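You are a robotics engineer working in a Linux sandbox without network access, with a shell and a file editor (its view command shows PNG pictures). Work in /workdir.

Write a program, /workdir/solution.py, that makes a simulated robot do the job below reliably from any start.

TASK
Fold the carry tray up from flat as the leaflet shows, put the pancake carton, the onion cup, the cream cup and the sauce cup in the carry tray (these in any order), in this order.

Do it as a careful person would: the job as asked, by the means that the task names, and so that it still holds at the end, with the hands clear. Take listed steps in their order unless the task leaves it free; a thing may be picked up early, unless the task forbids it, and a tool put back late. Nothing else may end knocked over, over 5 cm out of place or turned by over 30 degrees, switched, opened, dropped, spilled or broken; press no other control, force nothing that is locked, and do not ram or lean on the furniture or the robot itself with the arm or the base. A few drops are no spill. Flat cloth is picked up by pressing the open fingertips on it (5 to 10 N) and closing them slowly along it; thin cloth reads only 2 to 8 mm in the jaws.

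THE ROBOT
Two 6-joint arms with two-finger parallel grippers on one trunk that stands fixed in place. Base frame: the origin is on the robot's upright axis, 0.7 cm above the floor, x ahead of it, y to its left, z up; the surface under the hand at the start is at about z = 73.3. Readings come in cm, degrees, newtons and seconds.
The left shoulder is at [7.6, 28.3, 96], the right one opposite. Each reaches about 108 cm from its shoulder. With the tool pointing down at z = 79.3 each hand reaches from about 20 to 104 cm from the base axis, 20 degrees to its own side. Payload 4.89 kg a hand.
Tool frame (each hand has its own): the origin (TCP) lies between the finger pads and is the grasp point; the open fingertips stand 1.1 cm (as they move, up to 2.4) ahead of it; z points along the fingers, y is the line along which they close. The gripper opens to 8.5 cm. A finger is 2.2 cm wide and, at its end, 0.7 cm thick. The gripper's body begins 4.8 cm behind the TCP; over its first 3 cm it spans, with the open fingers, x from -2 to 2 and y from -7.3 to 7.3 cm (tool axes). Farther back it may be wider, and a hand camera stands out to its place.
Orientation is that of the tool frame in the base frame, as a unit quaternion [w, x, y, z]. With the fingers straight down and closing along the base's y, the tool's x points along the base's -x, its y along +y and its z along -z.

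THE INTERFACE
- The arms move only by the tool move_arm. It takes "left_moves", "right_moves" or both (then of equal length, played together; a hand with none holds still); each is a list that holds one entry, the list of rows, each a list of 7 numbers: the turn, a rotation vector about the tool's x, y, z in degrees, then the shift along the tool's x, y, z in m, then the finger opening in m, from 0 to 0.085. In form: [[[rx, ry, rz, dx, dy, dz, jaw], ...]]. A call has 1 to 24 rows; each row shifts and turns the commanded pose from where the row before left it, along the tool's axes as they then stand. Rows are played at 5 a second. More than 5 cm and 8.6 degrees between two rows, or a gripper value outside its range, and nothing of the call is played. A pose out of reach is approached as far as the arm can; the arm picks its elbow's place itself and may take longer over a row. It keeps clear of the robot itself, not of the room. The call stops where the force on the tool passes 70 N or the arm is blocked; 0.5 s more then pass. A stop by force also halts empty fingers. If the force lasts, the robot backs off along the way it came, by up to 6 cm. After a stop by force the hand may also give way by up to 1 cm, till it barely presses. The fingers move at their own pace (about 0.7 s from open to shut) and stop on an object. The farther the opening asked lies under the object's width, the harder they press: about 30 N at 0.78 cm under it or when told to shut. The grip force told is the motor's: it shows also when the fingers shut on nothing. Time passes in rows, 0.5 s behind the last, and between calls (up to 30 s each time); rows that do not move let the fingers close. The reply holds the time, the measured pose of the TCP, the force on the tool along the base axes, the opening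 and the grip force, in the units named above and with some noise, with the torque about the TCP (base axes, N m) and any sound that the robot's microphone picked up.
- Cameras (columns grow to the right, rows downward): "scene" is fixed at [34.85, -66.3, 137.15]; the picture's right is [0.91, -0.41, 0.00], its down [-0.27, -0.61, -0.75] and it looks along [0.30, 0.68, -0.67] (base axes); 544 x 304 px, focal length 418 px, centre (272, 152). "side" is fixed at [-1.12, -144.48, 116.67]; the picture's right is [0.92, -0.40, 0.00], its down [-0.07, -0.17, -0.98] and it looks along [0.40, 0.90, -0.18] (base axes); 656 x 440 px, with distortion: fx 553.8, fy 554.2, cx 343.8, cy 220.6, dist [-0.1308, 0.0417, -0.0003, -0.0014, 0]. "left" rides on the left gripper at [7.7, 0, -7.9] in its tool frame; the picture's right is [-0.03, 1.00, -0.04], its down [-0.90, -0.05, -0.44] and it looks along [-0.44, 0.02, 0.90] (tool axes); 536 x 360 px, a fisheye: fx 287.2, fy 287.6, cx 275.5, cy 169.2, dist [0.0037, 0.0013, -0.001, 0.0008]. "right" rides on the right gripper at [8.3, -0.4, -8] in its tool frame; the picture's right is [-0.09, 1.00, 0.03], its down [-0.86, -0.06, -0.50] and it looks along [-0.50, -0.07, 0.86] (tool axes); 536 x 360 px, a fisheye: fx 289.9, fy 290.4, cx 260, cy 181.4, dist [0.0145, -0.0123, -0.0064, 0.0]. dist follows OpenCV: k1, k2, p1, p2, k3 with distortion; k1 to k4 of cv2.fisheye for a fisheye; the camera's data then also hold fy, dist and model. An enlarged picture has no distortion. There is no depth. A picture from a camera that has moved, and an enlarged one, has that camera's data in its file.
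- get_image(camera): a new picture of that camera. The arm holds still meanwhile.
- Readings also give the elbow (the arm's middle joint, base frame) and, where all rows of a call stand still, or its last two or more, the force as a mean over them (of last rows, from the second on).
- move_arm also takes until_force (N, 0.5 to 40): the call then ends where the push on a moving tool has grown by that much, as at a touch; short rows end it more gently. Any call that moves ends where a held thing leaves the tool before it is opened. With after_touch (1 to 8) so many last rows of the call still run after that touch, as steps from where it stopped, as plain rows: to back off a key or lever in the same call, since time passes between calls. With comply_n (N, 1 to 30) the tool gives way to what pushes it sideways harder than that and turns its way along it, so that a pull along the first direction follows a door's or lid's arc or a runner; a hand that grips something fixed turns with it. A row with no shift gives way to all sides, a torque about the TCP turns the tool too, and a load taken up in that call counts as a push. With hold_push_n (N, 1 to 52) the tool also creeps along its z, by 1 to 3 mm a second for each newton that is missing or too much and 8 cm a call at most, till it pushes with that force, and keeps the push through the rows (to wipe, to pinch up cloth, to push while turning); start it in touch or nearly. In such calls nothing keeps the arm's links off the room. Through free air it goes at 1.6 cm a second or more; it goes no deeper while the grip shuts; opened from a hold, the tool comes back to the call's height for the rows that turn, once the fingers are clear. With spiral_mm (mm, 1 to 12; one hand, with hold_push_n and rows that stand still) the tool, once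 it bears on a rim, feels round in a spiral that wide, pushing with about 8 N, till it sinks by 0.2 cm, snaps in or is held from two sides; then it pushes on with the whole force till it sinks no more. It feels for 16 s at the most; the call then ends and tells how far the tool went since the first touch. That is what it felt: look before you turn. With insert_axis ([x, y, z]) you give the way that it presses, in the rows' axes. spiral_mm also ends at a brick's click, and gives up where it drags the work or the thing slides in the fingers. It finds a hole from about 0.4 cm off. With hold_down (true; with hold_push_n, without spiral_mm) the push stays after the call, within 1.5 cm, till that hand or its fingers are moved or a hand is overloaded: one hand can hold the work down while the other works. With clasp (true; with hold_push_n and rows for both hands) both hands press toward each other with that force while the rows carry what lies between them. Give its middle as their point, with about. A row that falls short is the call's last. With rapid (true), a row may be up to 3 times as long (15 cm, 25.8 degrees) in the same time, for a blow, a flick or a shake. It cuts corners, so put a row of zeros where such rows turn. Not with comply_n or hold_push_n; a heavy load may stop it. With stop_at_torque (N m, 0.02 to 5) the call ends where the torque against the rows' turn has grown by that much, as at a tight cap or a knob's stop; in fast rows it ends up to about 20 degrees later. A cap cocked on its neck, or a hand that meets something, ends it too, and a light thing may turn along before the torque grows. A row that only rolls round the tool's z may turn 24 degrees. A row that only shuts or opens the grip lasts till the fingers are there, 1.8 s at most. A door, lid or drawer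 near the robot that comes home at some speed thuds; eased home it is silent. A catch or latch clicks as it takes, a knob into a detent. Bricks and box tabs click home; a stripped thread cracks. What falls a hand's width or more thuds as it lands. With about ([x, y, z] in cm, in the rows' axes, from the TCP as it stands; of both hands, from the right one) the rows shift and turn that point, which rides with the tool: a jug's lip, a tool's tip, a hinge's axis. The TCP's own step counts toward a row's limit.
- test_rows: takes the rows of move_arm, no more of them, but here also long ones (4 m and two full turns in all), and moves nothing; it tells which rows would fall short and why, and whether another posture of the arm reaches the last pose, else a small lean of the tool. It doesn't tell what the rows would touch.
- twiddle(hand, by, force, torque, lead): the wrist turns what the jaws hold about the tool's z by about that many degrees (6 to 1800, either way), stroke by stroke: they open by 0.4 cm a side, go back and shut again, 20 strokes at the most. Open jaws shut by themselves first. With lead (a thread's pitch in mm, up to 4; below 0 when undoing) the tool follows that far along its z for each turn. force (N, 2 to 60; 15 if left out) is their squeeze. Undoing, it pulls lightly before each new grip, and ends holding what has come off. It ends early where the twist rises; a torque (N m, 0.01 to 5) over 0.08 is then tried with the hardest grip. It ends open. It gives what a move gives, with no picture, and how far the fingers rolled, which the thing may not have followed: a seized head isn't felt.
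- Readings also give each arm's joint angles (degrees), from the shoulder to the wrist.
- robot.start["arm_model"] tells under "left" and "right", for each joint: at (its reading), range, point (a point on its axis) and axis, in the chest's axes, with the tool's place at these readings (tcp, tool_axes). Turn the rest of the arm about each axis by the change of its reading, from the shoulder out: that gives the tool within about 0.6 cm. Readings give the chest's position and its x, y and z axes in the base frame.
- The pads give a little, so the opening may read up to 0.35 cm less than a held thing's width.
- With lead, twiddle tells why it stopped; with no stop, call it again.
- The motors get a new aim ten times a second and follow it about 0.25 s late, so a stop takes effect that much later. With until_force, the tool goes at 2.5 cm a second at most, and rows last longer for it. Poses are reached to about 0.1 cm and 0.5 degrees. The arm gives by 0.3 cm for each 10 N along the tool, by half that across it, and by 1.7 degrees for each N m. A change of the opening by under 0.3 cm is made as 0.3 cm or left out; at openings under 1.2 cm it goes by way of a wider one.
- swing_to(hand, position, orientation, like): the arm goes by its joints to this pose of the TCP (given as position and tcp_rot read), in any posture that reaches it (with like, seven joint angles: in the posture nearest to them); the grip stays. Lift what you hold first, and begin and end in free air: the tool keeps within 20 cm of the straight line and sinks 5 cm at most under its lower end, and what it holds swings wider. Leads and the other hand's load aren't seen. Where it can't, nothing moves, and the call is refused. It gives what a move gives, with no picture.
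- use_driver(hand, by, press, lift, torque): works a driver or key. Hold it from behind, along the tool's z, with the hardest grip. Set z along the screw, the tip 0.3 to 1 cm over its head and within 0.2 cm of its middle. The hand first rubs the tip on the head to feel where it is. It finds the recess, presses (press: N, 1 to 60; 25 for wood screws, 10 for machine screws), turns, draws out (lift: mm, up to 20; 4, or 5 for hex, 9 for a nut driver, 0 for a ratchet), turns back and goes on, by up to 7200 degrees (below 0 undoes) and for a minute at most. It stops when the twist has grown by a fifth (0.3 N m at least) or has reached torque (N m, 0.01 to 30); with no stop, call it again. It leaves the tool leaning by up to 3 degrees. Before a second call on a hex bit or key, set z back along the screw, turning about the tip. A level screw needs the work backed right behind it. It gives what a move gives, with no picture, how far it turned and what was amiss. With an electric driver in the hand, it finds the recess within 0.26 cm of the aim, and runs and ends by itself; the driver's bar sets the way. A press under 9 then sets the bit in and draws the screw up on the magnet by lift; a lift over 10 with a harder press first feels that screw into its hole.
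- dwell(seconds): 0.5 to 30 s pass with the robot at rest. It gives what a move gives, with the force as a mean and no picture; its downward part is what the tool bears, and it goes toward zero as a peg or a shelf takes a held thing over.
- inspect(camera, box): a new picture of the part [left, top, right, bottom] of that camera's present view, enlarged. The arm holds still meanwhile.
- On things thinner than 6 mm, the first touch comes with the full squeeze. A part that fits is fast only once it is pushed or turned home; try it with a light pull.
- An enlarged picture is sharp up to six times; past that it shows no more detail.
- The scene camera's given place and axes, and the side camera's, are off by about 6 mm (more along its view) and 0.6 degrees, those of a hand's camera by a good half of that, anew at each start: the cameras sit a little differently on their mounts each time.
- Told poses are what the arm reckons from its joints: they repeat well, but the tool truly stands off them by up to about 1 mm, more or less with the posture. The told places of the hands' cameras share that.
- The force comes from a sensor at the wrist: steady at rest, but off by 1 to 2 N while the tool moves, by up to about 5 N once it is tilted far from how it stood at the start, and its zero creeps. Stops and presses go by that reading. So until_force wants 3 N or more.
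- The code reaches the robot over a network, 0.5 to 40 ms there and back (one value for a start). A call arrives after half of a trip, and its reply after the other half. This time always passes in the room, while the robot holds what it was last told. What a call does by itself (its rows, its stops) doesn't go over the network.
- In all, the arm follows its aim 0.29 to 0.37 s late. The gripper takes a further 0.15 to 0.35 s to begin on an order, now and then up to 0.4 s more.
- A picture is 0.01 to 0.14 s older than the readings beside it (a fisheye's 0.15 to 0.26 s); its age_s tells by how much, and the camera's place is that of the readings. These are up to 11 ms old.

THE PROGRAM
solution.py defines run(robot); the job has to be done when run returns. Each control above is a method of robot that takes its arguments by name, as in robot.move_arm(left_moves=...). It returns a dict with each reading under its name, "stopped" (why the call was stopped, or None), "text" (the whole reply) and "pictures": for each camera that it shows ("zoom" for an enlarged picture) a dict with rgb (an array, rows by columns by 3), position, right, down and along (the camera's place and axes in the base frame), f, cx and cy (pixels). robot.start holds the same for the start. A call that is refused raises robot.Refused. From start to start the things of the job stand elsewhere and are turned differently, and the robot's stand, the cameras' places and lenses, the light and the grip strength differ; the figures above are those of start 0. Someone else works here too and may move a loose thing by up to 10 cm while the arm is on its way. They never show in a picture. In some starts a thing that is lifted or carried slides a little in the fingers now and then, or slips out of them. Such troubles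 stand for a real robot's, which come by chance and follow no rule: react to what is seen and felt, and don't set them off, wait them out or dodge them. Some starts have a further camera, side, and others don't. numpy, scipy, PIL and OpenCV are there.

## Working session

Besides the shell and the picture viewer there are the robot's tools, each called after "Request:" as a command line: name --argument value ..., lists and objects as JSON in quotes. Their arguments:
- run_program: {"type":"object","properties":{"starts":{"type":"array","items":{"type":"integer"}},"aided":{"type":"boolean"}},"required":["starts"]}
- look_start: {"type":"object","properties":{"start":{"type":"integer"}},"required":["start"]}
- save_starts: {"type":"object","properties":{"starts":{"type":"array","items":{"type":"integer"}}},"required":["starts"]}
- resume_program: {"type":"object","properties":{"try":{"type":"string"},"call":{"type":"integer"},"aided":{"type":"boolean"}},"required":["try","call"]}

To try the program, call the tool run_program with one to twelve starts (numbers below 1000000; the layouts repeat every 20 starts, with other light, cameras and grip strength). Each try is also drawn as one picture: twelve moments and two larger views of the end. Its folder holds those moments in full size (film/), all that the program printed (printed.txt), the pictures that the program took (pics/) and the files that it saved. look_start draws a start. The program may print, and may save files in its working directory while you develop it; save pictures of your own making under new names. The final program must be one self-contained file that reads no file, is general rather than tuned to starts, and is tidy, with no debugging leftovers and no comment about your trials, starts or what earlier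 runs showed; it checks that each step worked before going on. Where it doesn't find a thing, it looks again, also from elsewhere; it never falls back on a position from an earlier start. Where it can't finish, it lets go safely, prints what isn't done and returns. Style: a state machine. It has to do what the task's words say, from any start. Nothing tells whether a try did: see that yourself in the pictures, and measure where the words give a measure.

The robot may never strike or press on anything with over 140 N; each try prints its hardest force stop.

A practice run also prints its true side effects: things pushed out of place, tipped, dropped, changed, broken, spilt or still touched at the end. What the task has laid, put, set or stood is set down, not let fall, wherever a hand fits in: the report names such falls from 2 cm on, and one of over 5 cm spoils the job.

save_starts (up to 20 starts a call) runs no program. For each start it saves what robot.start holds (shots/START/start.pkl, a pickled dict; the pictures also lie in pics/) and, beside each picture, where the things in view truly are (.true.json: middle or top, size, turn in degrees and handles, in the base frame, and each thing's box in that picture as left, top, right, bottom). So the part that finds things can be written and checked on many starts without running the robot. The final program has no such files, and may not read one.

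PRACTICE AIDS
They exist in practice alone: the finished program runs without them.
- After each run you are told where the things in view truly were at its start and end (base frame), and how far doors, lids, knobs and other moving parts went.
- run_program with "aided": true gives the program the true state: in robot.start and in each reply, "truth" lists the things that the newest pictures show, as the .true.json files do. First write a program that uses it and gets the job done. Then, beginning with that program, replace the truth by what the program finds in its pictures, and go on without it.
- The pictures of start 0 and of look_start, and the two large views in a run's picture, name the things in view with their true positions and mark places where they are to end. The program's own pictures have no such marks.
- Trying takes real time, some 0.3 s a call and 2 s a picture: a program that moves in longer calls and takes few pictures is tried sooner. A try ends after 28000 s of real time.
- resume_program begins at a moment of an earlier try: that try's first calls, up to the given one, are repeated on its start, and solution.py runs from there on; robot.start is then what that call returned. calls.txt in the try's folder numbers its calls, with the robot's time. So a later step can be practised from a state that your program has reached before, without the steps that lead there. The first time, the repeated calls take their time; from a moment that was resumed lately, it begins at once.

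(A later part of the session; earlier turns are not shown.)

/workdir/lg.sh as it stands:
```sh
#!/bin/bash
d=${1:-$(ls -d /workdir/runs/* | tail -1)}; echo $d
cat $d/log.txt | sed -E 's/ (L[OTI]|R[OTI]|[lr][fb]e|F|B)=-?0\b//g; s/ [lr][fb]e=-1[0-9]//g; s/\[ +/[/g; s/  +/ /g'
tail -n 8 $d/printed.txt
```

Request:
run_program --starts '[1,10,18,19,12,7,8,3]' --aided true

```text
start 1: the program ran to its end; ended at 698 s after 260 calls; force stops 2, the hardest at 124 N; side effects: none; picture: runs/030_start1/film.png
truly, at the start (base frame, cm): carry tray middle [51.2, 24.8, 74.0], turned -82.0 degrees; pancake carton middle [42.1, 48.8, 75.9], turned 174.0 degrees; carry tray inside top [51.5, 24.8, 74.1], turned -82.0 degrees; onion cup middle [58.5, 52.2, 75.5], turned -94.0 degrees; cream cup middle [55.4, -8.6, 75.5], turned -37.0 degrees; sauce cup middle [66.3, -9.8, 75.5], turned -56.0 degrees; carry tray right inner wall middle [53.8, 6.6, 74.0], turned to 0.0 degrees (shut 90.0, open 0.0); carry tray right wall top middle [53.4, 9.5, 74.0], turned to 0.0 degrees (shut 90.0, open 0.0); carry tray right front ear middle [43.7, 11.0, 74.0], turned to 0.0 degrees (shut 90.0, open 0.0); carry tray right outer wall middle [53.0, 12.4, 74.0], turned to 0.0 degrees (shut 90.0, open 0.0); carry tray left inner wall middle [48.5, 43.0, 74.0], turned to 0.0 degrees (shut 90.0, open 0.0); carry tray left wall top middle [48.9, 40.1, 74.0], turned to 0.0 degrees (shut 90.0, open 0.0); carry tray right back ear middle [62.3, 13.7, 74.0], turned to 0.0 degrees (shut 90.0, open 0.0); carry tray left outer wall middle [49.4, 37.1, 74.0], turned to 0.0 degrees (shut 90.0, open 0.0); carry tray left front ear middle [40.1, 35.8, 74.0], turned to 0.0 degrees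 (shut 90.0, open 0.0); carry tray front wall middle [41.7, 23.4, 74.0], turned to 0.0 degrees (shut 90.0, open 0.0)
truly, at the end (base frame, cm): carry tray middle [50.2, 24.7, 74.0], turned -83.0 degrees; pancake carton middle [39.7, 50.7, 75.9], turned 174.0 degrees; carry tray inside top [50.5, 24.8, 74.1], turned -83.0 degrees; onion cup middle [58.5, 52.2, 75.5], turned -94.0 degrees; cream cup middle [55.4, -8.6, 75.5], turned -37.0 degrees; sauce cup middle [66.3, -9.8, 75.5], turned -56.0 degrees; carry tray right inner wall middle [52.0, 8.6, 76.8], turned to 53.7 degrees (shut 90.0, open 0.0); carry tray left wall top middle [49.1, 34.2, 79.3], turned to 92.1 degrees (shut 90.0, open 0.0); carry tray right wall top middle [51.9, 9.4, 74.1], turned to 24.7 degrees (shut 90.0, open 0.0); carry tray left outer wall middle [49.0, 34.5, 76.6], turned to 89.5 degrees (shut 90.0, open 0.0); carry tray left front ear middle [45.2, 33.7, 76.6], turned to 89.6 degrees (shut 90.0, open 0.0); carry tray right back ear middle [56.4, 13.6, 76.6], turned to 42.0 degrees (shut 90.0, open 0.0); carry tray left inner wall middle [49.1, 33.8, 76.6], turned to 87.2 degrees (shut 90.0, open 0.0); carry tray left back ear middle [52.9, 34.6, 76.6], turned to 89.6 degrees (shut 90.0, open 0.0); carry tray right front ear middle [47.4, 14.6, 76.6], turned to 84.8 degrees (shut 90.0, open 0.0); carry tray right outer wall middle [51.6, 12.4, 74.0], turned to 0.1 degrees (shut 90.0, open 0.0)
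truly, parts that move: carry tray right inner wall turns from 90 (shut) to 0 (open) degrees: 0 at the start, 0 to 96.4 on the way, 53.7 at the end; carry tray right wall top turns from 90 (shut) to 0 (open) degrees: 0 at the start, 0 to 53.7 on the way, 24.7 at the end; carry tray right front ear turns from 90 (shut) to 0 (open) degrees: 0 at the start, -25.2 to 144.5 on the way, 84.8 at the end; carry tray right outer wall turns from 90 (shut) to 0 (open) degrees: 0 at the start, 0 to 9 on the way, 0.1 at the end; carry tray left inner wall turns from 90 (shut) to 0 (open) degrees: 0 at the start, 0 to 139 on the way, 87.2 at the end; carry tray left wall top turns from 90 (shut) to 0 (open) degrees: 0 at the start, 0 to 95.2 on the way, 92.1 at the end; carry tray right back ear turns from 90 (shut) to 0 (open) degrees: 0 at the start, -21.7 to 66.7 on the way, 42 at the end; carry tray left outer wall turns from 90 (shut) to 0 (open) degrees: 0 at the start, 0 to 90.5 on the way, 89.5 at the end
EARS: stopped in row 9 (left hand): the force on the tool passed its limit at 70 N (the readings are from after the stop); the commanded pose is now the measured one
LIFT_END: stopped in row 1 (left hand): the force on the tool passed its limit at 124 N (the readings are from after the stop); the commanded pose is now the measured one
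LIFT_END: the tray is not held where it should be
LIFT_END: the tray is not held where it should be
LIFT_END: the tray is not held where it should be
LIFT_END: the tray is not held where it should be
Not done: locking the right end wall, putting the onion cup in the tray, putting the pancake carton in the tray, putting the cream cup in the tray, putting the sauce cup in the tray

start 10: the program ran to its end; ended at 817 s after 339 calls; force stops 2, the hardest at 70 N; side effects: none; picture: runs/030_start10/film.png
truly, at the start (base frame, cm): carry tray middle [56.5, 5.5, 73.9], turned -92.0 degrees; pancake carton middle [48.3, 36.7, 75.7], turned -96.0 degrees; carry tray inside top [56.9, 5.4, 74.1], turned -92.0 degrees; onion cup middle [60.6, 41.0, 75.5], turned -68.0 degrees; cream cup middle [51.0, -17.3, 75.5], turned -49.0 degrees; sauce cup middle [72.0, -15.9, 75.5], turned -72.0 degrees; carry tray right wall top middle [55.9, -9.7, 73.9], turned to 0.0 degrees (shut 90.0, open 0.0); carry tray left inner wall middle [57.2, 23.3, 73.9], turned to 0.0 degrees (shut 90.0, open 0.0); carry tray right outer wall middle [56.0, -7.0, 73.9], turned to 0.0 degrees (shut 90.0, open 0.0); carry tray right inner wall middle [55.8, -12.4, 73.9], turned to 0.0 degrees (shut 90.0, open 0.0); carry tray left wall top middle [57.1, 20.7, 73.9], turned to 0.0 degrees (shut 90.0, open 0.0); carry tray right front ear middle [45.8, -7.3, 73.9], turned to 0.0 degrees (shut 90.0, open 0.0); carry tray right back ear middle [66.1, -8.1, 73.9], turned to 0.0 degrees (shut 90.0, open 0.0); carry tray left outer wall middle [57.0, 17.9, 73.9], turned to 0.0 degrees (shut 90.0, open 0.0); carry tray left back ear middle [67.2, 18.2, 73.9], turned to 0.0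 degrees (shut 90.0, open 0.0); carry tray left front ear middle [46.9, 19.1, 73.9], turned to 0.0 degrees (shut 90.0, open 0.0)
truly, at the end (base frame, cm): carry tray middle [56.1, 5.7, 73.9], turned -92.0 degrees; pancake carton middle [48.3, 36.7, 75.7], turned -96.0 degrees; carry tray inside top [56.5, 5.6, 74.1], turned -92.0 degrees; onion cup middle [53.8, 10.8, 75.8], turned -129.0 degrees; cream cup middle [49.1, -17.3, 75.5], turned -49.0 degrees; sauce cup middle [72.0, -15.9, 75.5], turned -72.0 degrees; carry tray left wall top middle [56.5, 15.4, 78.7], turned to 93.2 degrees (shut 90.0, open 0.0); carry tray right wall top middle [55.7, -4.1, 78.7], turned to 93.4 degrees (shut 90.0, open 0.0); carry tray left outer wall middle [56.5, 15.7, 76.4], turned to 89.4 degrees (shut 90.0, open 0.0); carry tray right outer wall middle [55.7, -4.4, 76.4], turned to 89.4 degrees (shut 90.0, open 0.0); carry tray left front ear middle [52.1, 15.6, 76.3], turned to 89.6 degrees (shut 90.0, open 0.0); carry tray right front ear middle [51.3, -3.9, 76.3], turned to 89.6 degrees (shut 90.0, open 0.0); carry tray left inner wall middle [56.5, 15.0, 76.3], turned to 85.9 degrees (shut 90.0, open 0.0); carry tray right inner wall middle [55.7, -3.7, 76.3], turned to 85.7 degrees (shut 90.0, open 0.0); carry tray left back ear middle [60.9, 15.2, 76.3], turned to 89.6 degrees (shut 90.0, open 0.0); carry tray right back ear middle [60.1, -4.3, 76.3], turned to 89.6 degrees (shut 90.0, open 0.0)
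truly, parts that move: carry tray right wall top turns from 90 (shut) to 0 (open) degrees: 0 at the start, 0 to 95.3 on the way, 93.4 at the end; carry tray left inner wall turns from 90 (shut) to 0 (open) degrees: 0 at the start, 0 to 137.1 on the way, 85.9 at the end; carry tray right outer wall turns from 90 (shut) to 0 (open) degrees: 0 at the start, 0 to 90.7 on the way, 89.4 at the end; carry tray right inner wall turns from 90 (shut) to 0 (open) degrees: 0 at the start, 0 to 139.8 on the way, 85.7 at the end; carry tray left wall top turns from 90 (shut) to 0 (open) degrees: 0 at the start, 0 to 95.2 on the way, 93.2 at the end; carry tray right front ear turns from 90 (shut) to 0 (open) degrees: 0 at the start, -23.4 to 144 on the way, 89.6 at the end; carry tray right back ear turns from 90 (shut) to 0 (open) degrees: 0 at the start, -24.4 to 143.1 on the way, 89.6 at the end; carry tray left outer wall turns from 90 (shut) to 0 (open) degrees: 0 at the start, 0 to 90.6 on the way, 89.4 at the end
LONG_WALL: stopped in row 3 (left hand): the force on the tool passed its limit at 70 N (the readings are from after the stop); the commanded pose is now the measured one
LONG_WALL: stopped in row 4 (left hand): the force on the tool passed its limit at 70 N (the readings are from after the stop); the commanded pose is now the measured one
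FETCH: the pancake carton is no longer where it was
FETCH: the pancake carton is no longer where it was
FETCH: the pancake carton is no longer where it was
FETCH: the pancake carton is no longer where it was
FETCH: the pancake carton is no longer where it was
Not done: putting the pancake carton in the tray, putting the cream cup in the tray, putting the sauce cup in the tray

start 18: the program ran to its end; ended at 719 s after 291 calls; force stops 0; side effects: none; picture: runs/030_start18/film.png
truly, at the start (base frame, cm): carry tray middle [59.3, -17.9, 73.3], turned 88.0 degrees; pancake carton middle [61.9, 19.7, 75.0], turned 8.0 degrees; carry tray inside top [58.9, -17.9, 73.4], turned 88.0 degrees; onion cup middle [73.2, 16.2, 74.8], turned -126.0 degrees; cream cup middle [47.6, -43.5, 74.8], turned -108.0 degrees; sauce cup middle [58.2, -42.8, 74.8], turned -105.0 degrees; carry tray right inner wall middle [59.8, 0.2, 73.3], turned to 0.0 degrees (shut 90.0, open 0.0); carry tray right wall top middle [59.8, -2.6, 73.3], turned to 0.0 degrees (shut 90.0, open 0.0); carry tray left inner wall middle [58.8, -36.0, 73.3], turned to 0.0 degrees (shut 90.0, open 0.0); carry tray right outer wall middle [59.7, -5.5, 73.3], turned to 0.0 degrees (shut 90.0, open 0.0); carry tray left wall top middle [58.9, -33.2, 73.3], turned to 0.0 degrees (shut 90.0, open 0.0); carry tray right front ear middle [69.4, -5.5, 73.3], turned to 0.0 degrees (shut 90.0, open 0.0); carry tray left back ear middle [49.3, -30.3, 73.3], turned to 0.0 degrees (shut 90.0, open 0.0); carry tray left outer wall middle [58.9, -30.3, 73.3], turned to 0.0 degrees (shut 90.0, open 0.0); carry tray right back ear middle [50.0, -4.9, 73.3], turned to 0.0 degrees (shut 90.0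, open 0.0); carry tray left front ear middle [68.6, -30.9, 73.3], turned to 0.0 degrees (shut 90.0, open 0.0)
truly, at the end (base frame, cm): carry tray middle [59.1, -17.9, 73.3], turned 91.0 degrees; pancake carton middle [57.0, -21.0, 75.3], turned -89.0 degrees; carry tray inside top [58.7, -17.9, 73.4], turned 91.0 degrees; onion cup middle [57.0, -12.5, 75.1], turned 175.0 degrees; cream cup middle [62.7, -14.2, 75.1], turned -137.0 degrees; sauce cup middle [62.8, -21.5, 75.1], turned -135.0 degrees; carry tray left wall top middle [59.2, -27.4, 78.4], turned to 93.4 degrees (shut 90.0, open 0.0); carry tray right wall top middle [58.9, -8.4, 78.4], turned to 93.3 degrees (shut 90.0, open 0.0); carry tray left outer wall middle [59.2, -27.7, 75.8], turned to 89.5 degrees (shut 90.0, open 0.0); carry tray right outer wall middle [58.9, -8.0, 75.8], turned to 89.5 degrees (shut 90.0, open 0.0); carry tray left back ear middle [55.2, -27.5, 75.7], turned to 89.6 degrees (shut 90.0, open 0.0); carry tray right back ear middle [54.9, -8.4, 75.7], turned to 89.6 degrees (shut 90.0, open 0.0); carry tray left inner wall middle [59.2, -27.0, 75.8], turned to 85.8 degrees (shut 90.0, open 0.0); carry tray right inner wall middle [58.9, -8.7, 75.8], turned to 85.9 degrees (shut 90.0, open 0.0); carry tray left front ear middle [63.2, -27.3, 75.7], turned to 89.6 degrees (shut 90.0, open 0.0); carry tray right front ear middle [62.9, -8.3, 75.7], turned to 89.6 degrees (shut 90.0, open 0.0)
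truly, parts that move: carry tray right inner wall turns from 90 (shut) to 0 (open) degrees: 0 at the start, 0 to 138.9 on the way, 85.9 at the end; carry tray right wall top turns from 90 (shut) to 0 (open) degrees: 0 at the start, 0 to 95.1 on the way, 93.3 at the end; carry tray left inner wall turns from 90 (shut) to 0 (open) degrees: 0 at the start, 0 to 140.6 on the way, 85.8 at the end; carry tray right outer wall turns from 90 (shut) to 0 (open) degrees: 0 at the start, -0.1 to 90.6 on the way, 89.5 at the end; carry tray left wall top turns from 90 (shut) to 0 (open) degrees: 0 at the start, 0 to 95.2 on the way, 93.4 at the end; carry tray right front ear turns from 90 (shut) to 0 (open) degrees: 0 at the start, -26.5 to 143.9 on the way, 89.6 at the end; carry tray left back ear turns from 90 (shut) to 0 (open) degrees: 0 at the start, -24.8 to 143.2 on the way, 89.6 at the end; carry tray left outer wall turns from 90 (shut) to 0 (open) degrees: 0 at the start, 0 to 90.6 on the way, 89.5 at the end

start 19: the program ran to its end; ended at 733 s after 307 calls; force stops 0; side effects: none; picture: runs/030_start19/film.png
truly, at the start (base frame, cm): carry tray middle [48.6, -8.5, 74.1], turned 91.0 degrees; pancake carton middle [44.3, 30.7, 75.8], turned -107.0 degrees; carry tray inside top [48.2, -8.5, 74.3], turned 91.0 degrees; onion cup middle [54.9, 30.3, 75.6], turned -60.0 degrees; cream cup middle [49.6, -33.6, 75.6], turned -95.0 degrees; sauce cup middle [59.0, -29.8, 75.6], turned -111.0 degrees; carry tray left front ear middle [58.6, -21.3, 74.1], turned to 0.0 degrees (shut 90.0, open 0.0); carry tray left inner wall middle [48.9, -26.5, 74.1], turned to 0.0 degrees (shut 90.0, open 0.0); carry tray left wall top middle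 [48.9, -23.8, 74.1], turned to 0.0 degrees (shut 90.0, open 0.0); carry tray left outer wall middle [48.8, -21.0, 74.1], turned to 0.0 degrees (shut 90.0, open 0.0); carry tray right inner wall middle [48.4, 9.5, 74.1], turned to 0.0 degrees (shut 90.0, open 0.0); carry tray front wall middle [58.5, -8.4, 74.1], turned to 0.0 degrees (shut 90.0, open 0.0); carry tray right wall top middle [48.4, 6.7, 74.1], turned to 0.0 degrees (shut 90.0, open 0.0); carry tray right front ear middle [58.2, 4.6, 74.1], turned to 0.0 degrees (shut 90.0, open 0.0); carry tray right outer wall middle [48.4, 3.9, 74.1], turned to 0.0 degrees (shut 90.0, open 0.0); carry tray left back ear middle [39.0, -21.6, 74.1], turned to 0.0 degrees (shut 90.0, open 0.0)
truly, at the end (base frame, cm): carry tray middle [48.3, -8.5, 74.1], turned 91.0 degrees; pancake carton middle [44.3, 30.7, 75.8], turned -107.0 degrees; carry tray inside top [47.9, -8.5, 74.3], turned 91.0 degrees; onion cup middle [45.7, -3.8, 75.9], turned -119.0 degrees; cream cup middle [50.6, -35.4, 75.6], turned -95.0 degrees; sauce cup middle [59.0, -29.8, 75.6], turned -111.0 degrees; carry tray right wall top middle [48.2, 1.2, 79.0], turned to 93.4 degrees (shut 90.0, open 0.0); carry tray left wall top middle [48.4, -18.2, 79.0], turned to 93.7 degrees (shut 90.0, open 0.0); carry tray right outer wall middle [48.2, 1.5, 76.6], turned to 89.4 degrees (shut 90.0, open 0.0); carry tray left outer wall middle [48.4, -18.5, 76.6], turned to 89.4 degrees (shut 90.0, open 0.0); carry tray right back ear middle [44.0, 1.1, 76.5], turned to 89.6 degrees (shut 90.0, open 0.0); carry tray left back ear middle [44.2, -18.2, 76.5], turned to 89.6 degrees (shut 90.0, open 0.0); carry tray right inner wall middle [48.2, 0.8, 76.6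], turned to 85.8 degrees (shut 90.0, open 0.0); carry tray left inner wall middle [48.4, -17.8, 76.6], turned to 85.4 degrees (shut 90.0, open 0.0); carry tray right front ear middle [52.3, 1.2, 76.5], turned to 89.6 degrees (shut 90.0, open 0.0); carry tray left front ear middle [52.5, -18.1, 76.5], turned to 89.6 degrees (shut 90.0, open 0.0)
truly, parts that move: carry tray left front ear turns from 90 (shut) to 0 (open) degrees: 0 at the start, -27.9 to 142.8 on the way, 89.6 at the end; carry tray left inner wall turns from 90 (shut) to 0 (open) degrees: 0 at the start, 0 to 139.2 on the way, 85.4 at the end; carry tray left wall top turns from 90 (shut) to 0 (open) degrees: 0 at the start, -0.2 to 95.1 on the way, 93.7 at the end; carry tray left outer wall turns from 90 (shut) to 0 (open) degrees: 0 at the start, -0.1 to 90.6 on the way, 89.4 at the end; carry tray right inner wall turns from 90 (shut) to 0 (open) degrees: 0 at the start, 0 to 136 on the way, 85.8 at the end; carry tray front wall turns from 90 (shut) to 0 (open) degrees: 0 at the start, 0 to 146.1 on the way, 89.3 at the end; carry tray right wall top turns from 90 (shut) to 0 (open) degrees: 0 at the start, 0 to 95.3 on the way, 93.4 at the end; carry tray right front ear turns from 90 (shut) to 0 (open) degrees: 0 at the start, -27.9 to 143.7 on the way, 89.6 at the end
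FETCH: the pancake carton is no longer where it was
FETCH: the pancake carton is no longer where it was
FETCH: the pancake carton is no longer where it was
FETCH: the pancake carton is no longer where it was
FETCH: the pancake carton is no longer where it was
Not done: putting the pancake carton in the tray, putting the cream cup in the tray, putting the sauce cup in the tray

start 12: the program ran to its end; ended at 699 s after 297 calls; force stops 0; side effects: none; picture: runs/030_start12/film.png
truly, at the start (base frame, cm): carry tray middle [50.1, 13.6, 73.9], turned -90.0 degrees; pancake carton middle [43.5, 41.6, 75.8], turned 140.0 degrees; carry tray inside top [50.4, 13.6, 74.0], turned -90.0 degrees; onion cup middle [57.9, 49.1, 75.5], turned -68.0 degrees; cream cup middle [58.2, -21.1, 75.5], turned -75.0 degrees; sauce cup middle [72.5, -10.8, 75.5], turned -82.0 degrees; carry tray left inner wall middle [50.1, 30.7, 73.9], turned to 0.0 degrees (shut 90.0, open 0.0); carry tray right inner wall middle [50.1, -3.6, 73.9], turned to 0.0 degrees (shut 90.0, open 0.0); carry tray right wall top middle [50.1, -0.8, 73.9], turned to 0.0 degrees (shut 90.0, open 0.0); carry tray right back ear middle [59.3, 2.0, 73.9], turned to 0.0 degrees (shut 90.0, open 0.0); carry tray left wall top middle [50.1, 27.9, 73.9], turned to 0.0 degrees (shut 90.0, open 0.0); carry tray right outer wall middle [50.1, 2.1, 73.9], turned to 0.0 degrees (shut 90.0, open 0.0); carry tray left outer wall middle [50.1, 25.0, 73.9], turned to 0.0 degrees (shut 90.0, open 0.0); carry tray left back ear middle [59.2, 25.2, 73.9], turned to 0.0 degrees (shut 90.0, open 0.0); carry tray left front ear middle [40.9, 25.2, 73.9], turned to 0.0 degrees (shut 90.0, open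 0.0); carry tray right front ear middle [41.0, 1.9, 73.9], turned to 0.0 degrees (shut 90.0, open 0.0)
truly, at the end (base frame, cm): carry tray middle [49.6, 13.7, 73.9], turned -89.0 degrees; pancake carton middle [47.5, 10.9, 76.1], turned 91.0 degrees; carry tray inside top [49.9, 13.7, 74.0], turned -89.0 degrees; onion cup middle [47.4, 18.6, 75.8], turned -130.0 degrees; cream cup middle [52.8, 17.4, 75.8], turned -105.0 degrees; sauce cup middle [53.3, 10.3, 75.8], turned -111.0 degrees; carry tray right wall top middle [49.7, 5.1, 78.9], turned to 93.5 degrees (shut 90.0, open 0.0); carry tray left wall top middle [49.4, 22.4, 78.9], turned to 93.3 degrees (shut 90.0, open 0.0); carry tray right outer wall middle [49.7, 4.8, 76.4], turned to 89.4 degrees (shut 90.0, open 0.0); carry tray left outer wall middle [49.4, 22.7, 76.4], turned to 89.4 degrees (shut 90.0, open 0.0); carry tray right front ear middle [45.9, 5.1, 76.3], turned to 89.6 degrees (shut 90.0, open 0.0); carry tray left front ear middle [45.7, 22.3, 76.3], turned to 89.6 degrees (shut 90.0, open 0.0); carry tray right inner wall middle [49.7, 5.5, 76.4], turned to 85.7 degrees (shut 90.0, open 0.0); carry tray left inner wall middle [49.4, 22.0, 76.4], turned to 85.9 degrees (shut 90.0, open 0.0); carry tray right back ear middle [53.4, 5.2, 76.3], turned to 89.6 degrees (shut 90.0, open 0.0); carry tray left back ear middle [53.2, 22.4, 76.3], turned to 89.6 degrees (shut 90.0, open 0.0)
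truly, parts that move: carry tray left inner wall turns from 90 (shut) to 0 (open) degrees: 0 at the start, 0 to 136 on the way, 85.9 at the end; carry tray right inner wall turns from 90 (shut) to 0 (open) degrees: 0 at the start, 0 to 139.9 on the way, 85.7 at the end; carry tray right wall top turns from 90 (shut) to 0 (open) degrees: 0 at the start, 0 to 95.3 on the way, 93.5 at the end; carry tray right back ear turns from 90 (shut) to 0 (open) degrees: 0 at the start, -23.4 to 144.1 on the way, 89.6 at the end; carry tray left wall top turns from 90 (shut) to 0 (open) degrees: 0 at the start, 0 to 95.2 on the way, 93.3 at the end; carry tray right outer wall turns from 90 (shut) to 0 (open) degrees: 0 at the start, 0 to 90.6 on the way, 89.4 at the end; carry tray left outer wall turns from 90 (shut) to 0 (open) degrees: 0 at the start, -0.1 to 90.6 on the way, 89.4 at the end; carry tray left back ear turns from 90 (shut) to 0 (open) degrees: 0 at the start, -23.4 to 141.7 on the way, 89.6 at the end

start 7: the program ran to its end; ended at 257 s after 111 calls; force stops 0; side effects: none; picture: runs/030_start7/film.png
truly, at the start (base frame, cm): carry tray middle [68.6, 7.6, 74.1], turned -53.0 degrees; pancake carton middle [61.5, 34.9, 75.9], turned 177.0 degrees; carry tray inside top [69.0, 7.9, 74.3], turned -53.0 degrees; onion cup middle [74.3, 37.3, 75.8], turned -124.0 degrees; cream cup middle [62.7, -28.2, 75.8], turned -109.0 degrees; sauce cup middle [80.8, -22.4, 75.8], turned -99.0 degrees; carry tray right front ear middle [67.9, -8.8, 74.1], turned to 0.0 degrees (shut 90.0, open 0.0); carry tray left back ear middle [69.4, 24.1, 74.1], turned to 0.0 degrees (shut 90.0, open 0.0); carry tray front wall middle [60.2, 1.3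, 74.1], turned to 0.0 degrees (shut 90.0, open 0.0); carry tray left inner wall middle [58.1, 21.7, 74.1], turned to 0.0 degrees (shut 90.0, open 0.0); carry tray left wall top middle [59.8, 19.5, 74.1], turned to 0.0 degrees (shut 90.0, open 0.0); carry tray right outer wall middle [75.8, -2.0, 74.1], turned to 0.0 degrees (shut 90.0, open 0.0); carry tray right wall top middle [77.5, -4.2, 74.1], turned to 0.0 degrees (shut 90.0, open 0.0); carry tray left outer wall middle [61.5, 17.3, 74.1], turned to 0.0 degrees (shut 90.0, open 0.0); carry tray right inner wall middle [79.2, -6.4, 74.1], turned to 0.0 degrees (shut 90.0, open 0.0); carry tray back wall middle [77.1, 14.0, 74.1], turned to 0.0 degrees (shut 90.0, open 0.0)
truly, at the end (base frame, cm): carry tray middle [68.5, 8.5, 74.1], turned -53.0 degrees; pancake carton middle [61.5, 34.9, 75.9], turned 177.0 degrees; carry tray inside top [68.9, 8.8, 74.3], turned -53.0 degrees; onion cup middle [74.3, 37.3, 75.8], turned -124.0 degrees; cream cup middle [62.7, -28.2, 75.8], turned -109.0 degrees; sauce cup middle [80.8, -22.4, 75.8], turned -99.0 degrees; carry tray left inner wall middle [58.0, 22.6, 74.2], turned to -0.0 degrees (shut 90.0, open 0.0); carry tray right inner wall middle [79.1, -5.5, 74.2], turned to -0.0 degrees (shut 90.0, open 0.0); carry tray left wall top middle [59.7, 20.4, 74.2], turned to -0.0 degrees (shut 90.0, open 0.0); carry tray right wall top middle [77.4, -3.3, 74.2], turned to -0.0 degrees (shut 90.0, open 0.0); carry tray left outer wall middle [61.3, 18.1, 74.2], turned to 0.0 degrees (shut 90.0, open 0.0); carry tray right outer wall middle [75.7, -1.1, 74.2], turned to 0.0 degrees (shut 90.0, open 0.0); carry tray left front ear middle [52.5, 12.5, 74.2], turned to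 0.0 degrees (shut 90.0, open 0.0); carry tray right front ear middle [67.8, -7.9, 74.2], turned to 0.0 degrees (shut 90.0, open 0.0); carry tray left back ear middle [69.2, 25.0, 74.2], turned to 0.0 degrees (shut 90.0, open 0.0); carry tray right back ear middle [84.5, 4.6, 74.2], turned to 0.0 degrees (shut 90.0, open 0.0)
truly, parts that move: carry tray right front ear turns from 90 (shut) to 0 (open) degrees: 0 at the start, 0 to 0 on the way, 0 at the end; carry tray left back ear turns from 90 (shut) to 0 (open) degrees: 0 at the start, 0 to 0 on the way, 0 at the end; carry tray front wall turns from 90 (shut) to 0 (open) degrees: 0 at the start, 0 to 0 on the way, 0 at the end; carry tray left inner wall turns from 90 (shut) to 0 (open) degrees: 0 at the start, 0 to 0 on the way, -0 at the end; carry tray left wall top turns from 90 (shut) to 0 (open) degrees: 0 at the start, 0 to 0 on the way, -0 at the end; carry tray right outer wall turns from 90 (shut) to 0 (open) degrees: 0 at the start, 0 to 0 on the way, 0 at the end; carry tray right wall top turns from 90 (shut) to 0 (open) degrees: 0 at the start, 0 to 0 on the way, -0 at the end; carry tray left outer wall turns from 90 (shut) to 0 (open) degrees: 0 at the start, 0 to 0 on the way, 0 at the end
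LONG_WALL: the right hand does not reach its place
LONG_WALL: the right hand does not reach its place
LONG_WALL: the right hand does not reach its place
LONG_WALL: the right hand does not reach its place
LONG_WALL: the right hand does not reach its place
Not done: folding up the long walls, folding in the right ears, folding in the left ears, locking the left end wall, locking the right end wall, putting the onion cup in the tray, putting the pancake carton in the tray, putting the cream cup in the tray, putting the sauce cup in the tray

start 8: the program ran to its end; ended at 733 s after 290 calls; force stops 1, the hardest at 86 N; side effects: none; picture: runs/030_start8/film.png
truly, at the start (base frame, cm): carry tray middle [49.7, -3.2, 74.0], turned -120.0 degrees; pancake carton middle [48.4, 21.8, 75.9], turned -38.0 degrees; carry tray inside top [50.1, -3.4, 74.1], turned -120.0 degrees; onion cup middle [61.9, 23.0, 75.6], turned -100.0 degrees; cream cup middle [47.8, -43.0, 75.6], turned -71.0 degrees; sauce cup middle [58.2, -41.9, 75.6], turned -110.0 degrees; carry tray left wall top middle [57.7, 10.5, 74.0], turned to 0.0 degrees (shut 90.0, open 0.0); carry tray left outer wall middle [56.3, 7.9, 74.0], turned to 0.0 degrees (shut 90.0, open 0.0); carry tray left inner wall middle [59.2, 13.0, 74.0], turned to 0.0 degrees (shut 90.0, open 0.0); carry tray left front ear middle [47.9, 13.1, 74.0], turned to 0.0 degrees (shut 90.0, open 0.0); carry tray left back ear middle [64.9, 3.2, 74.0], turned to 0.0 degrees (shut 90.0, open 0.0); carry tray front wall middle [41.1, 1.8, 74.0], turned to 0.0 degrees (shut 90.0, open 0.0); leaflet middle [80.3, -2.2, 87.1], turned -100.0 degrees; carry tray back wall middle [58.3, -8.3, 74.0], turned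 to 0.0 degrees (shut 90.0, open 0.0); carry tray right back ear middle [51.6, -19.6, 74.0], turned to 0.0 degrees (shut 90.0, open 0.0); carry tray right inner wall middle [40.3, -19.5, 74.0], turned to 0.0 degrees (shut 90.0, open 0.0)
truly, at the end (base frame, cm): carry tray middle [49.7, -3.1, 74.0], turned -119.0 degrees; pancake carton middle [46.2, -4.5, 76.2], turned -119.0 degrees; carry tray inside top [50.0, -3.3, 74.1], turned -119.0 degrees; onion cup middle [50.0, 2.6, 75.9], turned -175.0 degrees; cream cup middle [54.6, -1.5, 75.9], turned -116.0 degrees; sauce cup middle [51.2, -7.9, 75.9], turned -155.0 degrees; carry tray right wall top middle [44.9, -11.8, 79.2], turned to 93.4 degrees (shut 90.0, open 0.0); carry tray left wall top middle [54.5, 5.6, 79.2], turned to 93.4 degrees (shut 90.0, open 0.0); carry tray right outer wall middle [44.7, -12.1, 76.6], turned to 89.5 degrees (shut 90.0, open 0.0); carry tray left outer wall middle [54.7, 5.9, 76.6], turned to 89.5 degrees (shut 90.0, open 0.0); carry tray right front ear middle [41.3, -9.8, 76.5], turned to 89.6 degrees (shut 90.0, open 0.0); carry tray left front ear middle [51.0, 7.6, 76.5], turned to 89.6 degrees (shut 90.0, open 0.0); carry tray right inner wall middle [45.1, -11.5, 76.6], turned to 85.8 degrees (shut 90.0, open 0.0); carry tray left inner wall middle [54.3, 5.3, 76.6], turned to 85.9 degrees (shut 90.0, open 0.0); carry tray right back ear middle [48.4, -13.8, 76.5], turned to 89.6 degrees (shut 90.0, open 0.0); carry tray left back ear middle [58.1, 3.6, 76.5], turned to 89.6 degrees (shut 90.0, open 0.0)
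truly, parts that move: carry tray left wall top turns from 90 (shut) to 0 (open) degrees: 0 at the start, 0 to 95.1 on the way, 93.4 at the end; carry tray left outer wall turns from 90 (shut) to 0 (open) degrees: 0 at the start, 0 to 90.5 on the way, 89.5 at the end; carry tray left inner wall turns from 90 (shut) to 0 (open) degrees: 0 at the start, 0 to 139.4 on the way, 85.9 at the end; carry tray left front ear turns from 90 (shut) to 0 (open) degrees: 0 at the start, -23.2 to 142.9 on the way, 89.6 at the end; carry tray left back ear turns from 90 (shut) to 0 (open) degrees: 0 at the start, -27.9 to 144.3 on the way, 89.6 at the end; carry tray front wall turns from 90 (shut) to 0 (open) degrees: 0 at the start, 0 to 144.5 on the way, 89.3 at the end; carry tray back wall turns from 90 (shut) to 0 (open) degrees: 0 at the start, 0 to 146.5 on the way, 89.3 at the end; carry tray right back ear turns from 90 (shut) to 0 (open) degrees: 0 at the start, -27.9 to 144.8 on the way, 89.6 at the end
CREASE: stopped in row 10 (right hand): the force on the tool passed its limit at 86 N (the readings are from after the stop); the commanded pose is now the measured one

start 3: the program ran to its end; ended at 728 s after 294 calls; force stops 1, the hardest at 70 N; side effects: none; picture: runs/030_start3/film.png
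truly, at the start (base frame, cm): carry tray middle [59.8, -17.8, 73.8], turned 103.0 degrees; pancake carton middle [65.2, 5.3, 75.8], turned 155.0 degrees; carry tray inside top [59.4, -17.8, 74.0], turned 103.0 degrees; onion cup middle [78.7, 10.9, 75.5], turned -92.0 degrees; cream cup middle [49.0, -46.0, 75.5], turned -109.0 degrees; sauce cup middle [60.4, -51.6, 75.5], turned -115.0 degrees; carry tray left inner wall middle [63.8, -35.2, 73.8], turned to 0.0 degrees (shut 90.0, open 0.0); carry tray left back ear middle [53.0, -32.3, 73.8], turned to 0.0 degrees (shut 90.0, open 0.0); carry tray right inner wall middle [55.9, -0.3, 73.8], turned to 0.0 degrees (shut 90.0, open 0.0); carry tray left wall top middle [63.2, -32.4, 73.8], turned to 0.0 degrees (shut 90.0, open 0.0); carry tray right wall top middle [56.5, -3.1, 73.8], turned to 0.0 degrees (shut 90.0, open 0.0); carry tray left outer wall middle [62.5, -29.7, 73.8], turned to 0.0 degrees (shut 90.0, open 0.0); carry tray right outer wall middle [57.2, -5.8, 73.8], turned to 0.0 degrees (shut 90.0, open 0.0); carry tray right front ear middle [66.7, -3.2, 73.8], turned to 0.0 degrees (shut 90.0, open 0.0); carry tray right back ear middle [47.4, -7.5, 73.8], turned to 0.0 degrees (shut 90.0, open 0.0); carry tray left front ear middle [72.3, -28.0, 73.8], turned to 0.0 degrees (shut 90.0, open 0.0)
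truly, at the end (base frame, cm): carry tray middle [59.6, -17.8, 73.8], turned 101.0 degrees; pancake carton middle [57.7, -21.0, 76.1], turned 101.0 degrees; carry tray inside top [59.2, -17.9, 74.0], turned 101.0 degrees; onion cup middle [56.3, -13.3, 75.8], turned -151.0 degrees; cream cup middle [62.3, -13.6, 75.8], turned -133.0 degrees; sauce cup middle [63.7, -20.6, 75.8], turned -139.0 degrees; carry tray left wall top middle [61.4, -27.1, 78.8], turned to 93.4 degrees (shut 90.0, open 0.0); carry tray right wall top middle [57.7, -8.6, 78.8], turned to 93.5 degrees (shut 90.0, open 0.0); carry tray left outer wall middle [61.4, -27.4, 76.4], turned to 89.4 degrees (shut 90.0, open 0.0); carry tray right outer wall middle [57.7, -8.3, 76.4], turned to 89.4 degrees (shut 90.0, open 0.0); carry tray left back ear middle [57.3, -27.9, 76.3], turned to 89.6 degrees (shut 90.0, open 0.0); carry tray right back ear middle [53.6, -9.4, 76.3], turned to 89.6 degrees (shut 90.0, open 0.0); carry tray left inner wall middle [61.3, -26.7, 76.3], turned to 85.7 degrees (shut 90.0, open 0.0); carry tray right inner wall middle [57.8, -9.0, 76.3], turned to 85.6 degrees (shut 90.0, open 0.0); carry tray left front ear middle [65.5, -26.2, 76.3], turned to 89.6 degrees (shut 90.0, open 0.0); carry tray right front ear middle [61.8, -7.8, 76.3], turned to 89.6 degrees (shut 90.0, open 0.0)
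truly, parts that move: carry tray left inner wall turns from 90 (shut) to 0 (open) degrees: 0 at the start, 0 to 138.6 on the way, 85.7 at the end; carry tray left back ear turns from 90 (shut) to 0 (open) degrees: 0 at the start, -28.7 to 143.4 on the way, 89.6 at the end; carry tray right inner wall turns from 90 (shut) to 0 (open) degrees: 0 at the start, 0 to 136.7 on the way, 85.6 at the end; carry tray left wall top turns from 90 (shut) to 0 (open) degrees: 0 at the start, 0 to 95.4 on the way, 93.4 at the end; carry tray right wall top turns from 90 (shut) to 0 (open) degrees: 0 at the start, 0 to 95.1 on the way, 93.5 at the end; carry tray left outer wall turns from 90 (shut) to 0 (open) degrees: 0 at the start, -0.1 to 90.6 on the way, 89.4 at the end; carry tray right outer wall turns from 90 (shut) to 0 (open) degrees: 0 at the start, 0 to 90.6 on the way, 89.4 at the end; carry tray right front ear turns from 90 (shut) to 0 (open) degrees: 0 at the start, -23.7 to 144.6 on the way, 89.6 at the end
LONG_WALL: stopped in row 4 (left hand): the force on the tool passed its limit at 70 N (the readings are from after the stop); the commanded pose is now the measured one
```

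```bash
cd /workdir && for s in 1 10 8 3; do ./lg.sh runs/030_start$s | grep -v ITEM | grep -B6 -m2 "FAILED.*limit" | grep -v FAILED | cut -c1-128; done
```

```text
168 r #59 fold_over [-4.69 -5.51 2.56] F [-7.2 -2.9 7. ] lfe=-25 rfe=-25 
170 r #60 long_wall [-10.48 -5.49 3.94] F [0.2 -0.4 0.3] F=86 
 SEE v11 long_wall>look q0.98 err [0.05 0.14 0. ] 0.6 F=86/86/-11/-11
== STATE ears call 62
 SEE v12 ears>look q0.98 err [0.05 0.14 0. ] 0.6 
184 r #66 ear [4.26 -12.36 1.6 ] F [0.7 -1.4 0.3] B=88 rbe=67 T=(50.9, 24.9, -83.0) stopped in row 9 (left hand): the force on t
--
516 r #194 crease [0. -22.4 3.61] F [0.1 0.1 0.5] RO=1 RT=1 RI=54 
 SEE v32 crease>look q1.00 err [0.03 0.06 0. ] -0.2 RI=57/54
== STATE lift_end call 196
525 r #198 lift_end [0.03 -16.85 3.31] F [0.9 -0.9 -0.1] w 0.28 28.2 RT=3 RI=65 
530 r #199 lift_end [0.02 -12.46 8.28] F [-0.2 -26.3 1.1] w 0.68 33.3 rbe=47 RO=9 RT=54 RI=54 T=(50.8, 25.3, -83.0) 
532 r #200 lift_end [-0.01 -13.35 7.44] F [0.4 -3.7 -2.5] w 7.72 0.1 rbe=42 T=(50.7, 25.1, -84.0) stopped in row 1 (left hand): 
80 r #32 pry [11.19 0.94 3.32] F [0.7 -0.2 0.3] B=3 
81 r #33 pry [14.52 0.92 3.99] F [-0.5 0.2 0. ] 
 SEE v9 long_wall>look q0.95 err [0.03 -0.01 -0.11] -0.3 
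88 l #36 brace>bear_down [-0.04 3.8 0.31] F [-10.7 1. 48.4] 
95 r #38 pry [13.7 0.96 0.04] F [7. 0.8 3.1] 
96 r #39 pry [13.54 0.94 0.06] F [-2. 0.4 3.9] T=(56.4, 5.5, -93.0) stopped in row 3 (left hand): the force on the tool passed i
--
129 l #51 brace>bear_down [0.07 3.9 0.3 ] F [-3.1 0.4 47.1] 
 SEE v12 hold>look q0.95 err [0.02 0.05 -0.11] 0.1 
134 l #54 brace>bear_down [0.01 3.87 0.3 ] F [-10.3 0.9 48.6] 
142 r #56 pry [13.67 1.03 0.05] F [5.3 0.1 3.6] 
143 r #57 pry [13.66 1.03 0.06] F [9.9 0.9 4.1] 
145 r #58 pry [13.58 0.99 0.08] F [-0.3 0.7 1.1] T=(56.3, 5.6, -94.0) stopped in row 4 (left hand): the force on the tool passed
== STATE crease call 135
398 l #138 hold [-0.03 5.97 0.53] F [0.1 -1.3 1.6] stopped in row 20 (left hand): the force on the tool changed by as muc
401 l #139 hold>bear_down [-0. 5.98 0.44] F [-11.4 -2.7 40.3] 
403 l #140 brace>bear_down [-0. 5.99 0.44] F [-5.3 0.1 47.3] 
 SEE v22 hold>look q1.00 err [0.06 0.1 -0.05] -0.1 
414 r #144 pry [0.05 -22.43 0.05] F [0.8 0.4 0.6] T=(49.8, -3.0, -119.0) stopped in row 10 (right hand): the force on the tool p
64 l #25 hold>bear_down [-0.08 3.92 0.31] F [-6.2 5.5 38.2] 
66 l #26 brace>bear_down [-0.08 3.92 0.32] F [-3.4 1.4 47.5] 
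 SEE v8 hold>look q0.96 err [0.07 0.07 -0.07] -0.5 
73 l #29 brace>bear_down [-0.05 3.95 0.32] F [-9.3 3.2 48.4] 
81 r #31 pry [13.51 0.99 0.05] F [8. 0.6 2.8] 
82 r #32 pry [13.39 0.94 0.14] F [-0.1 -0.2 0.5] T=(59.7, -17.7, 102.0) stopped in row 4 (left hand): the force on the tool pass
```

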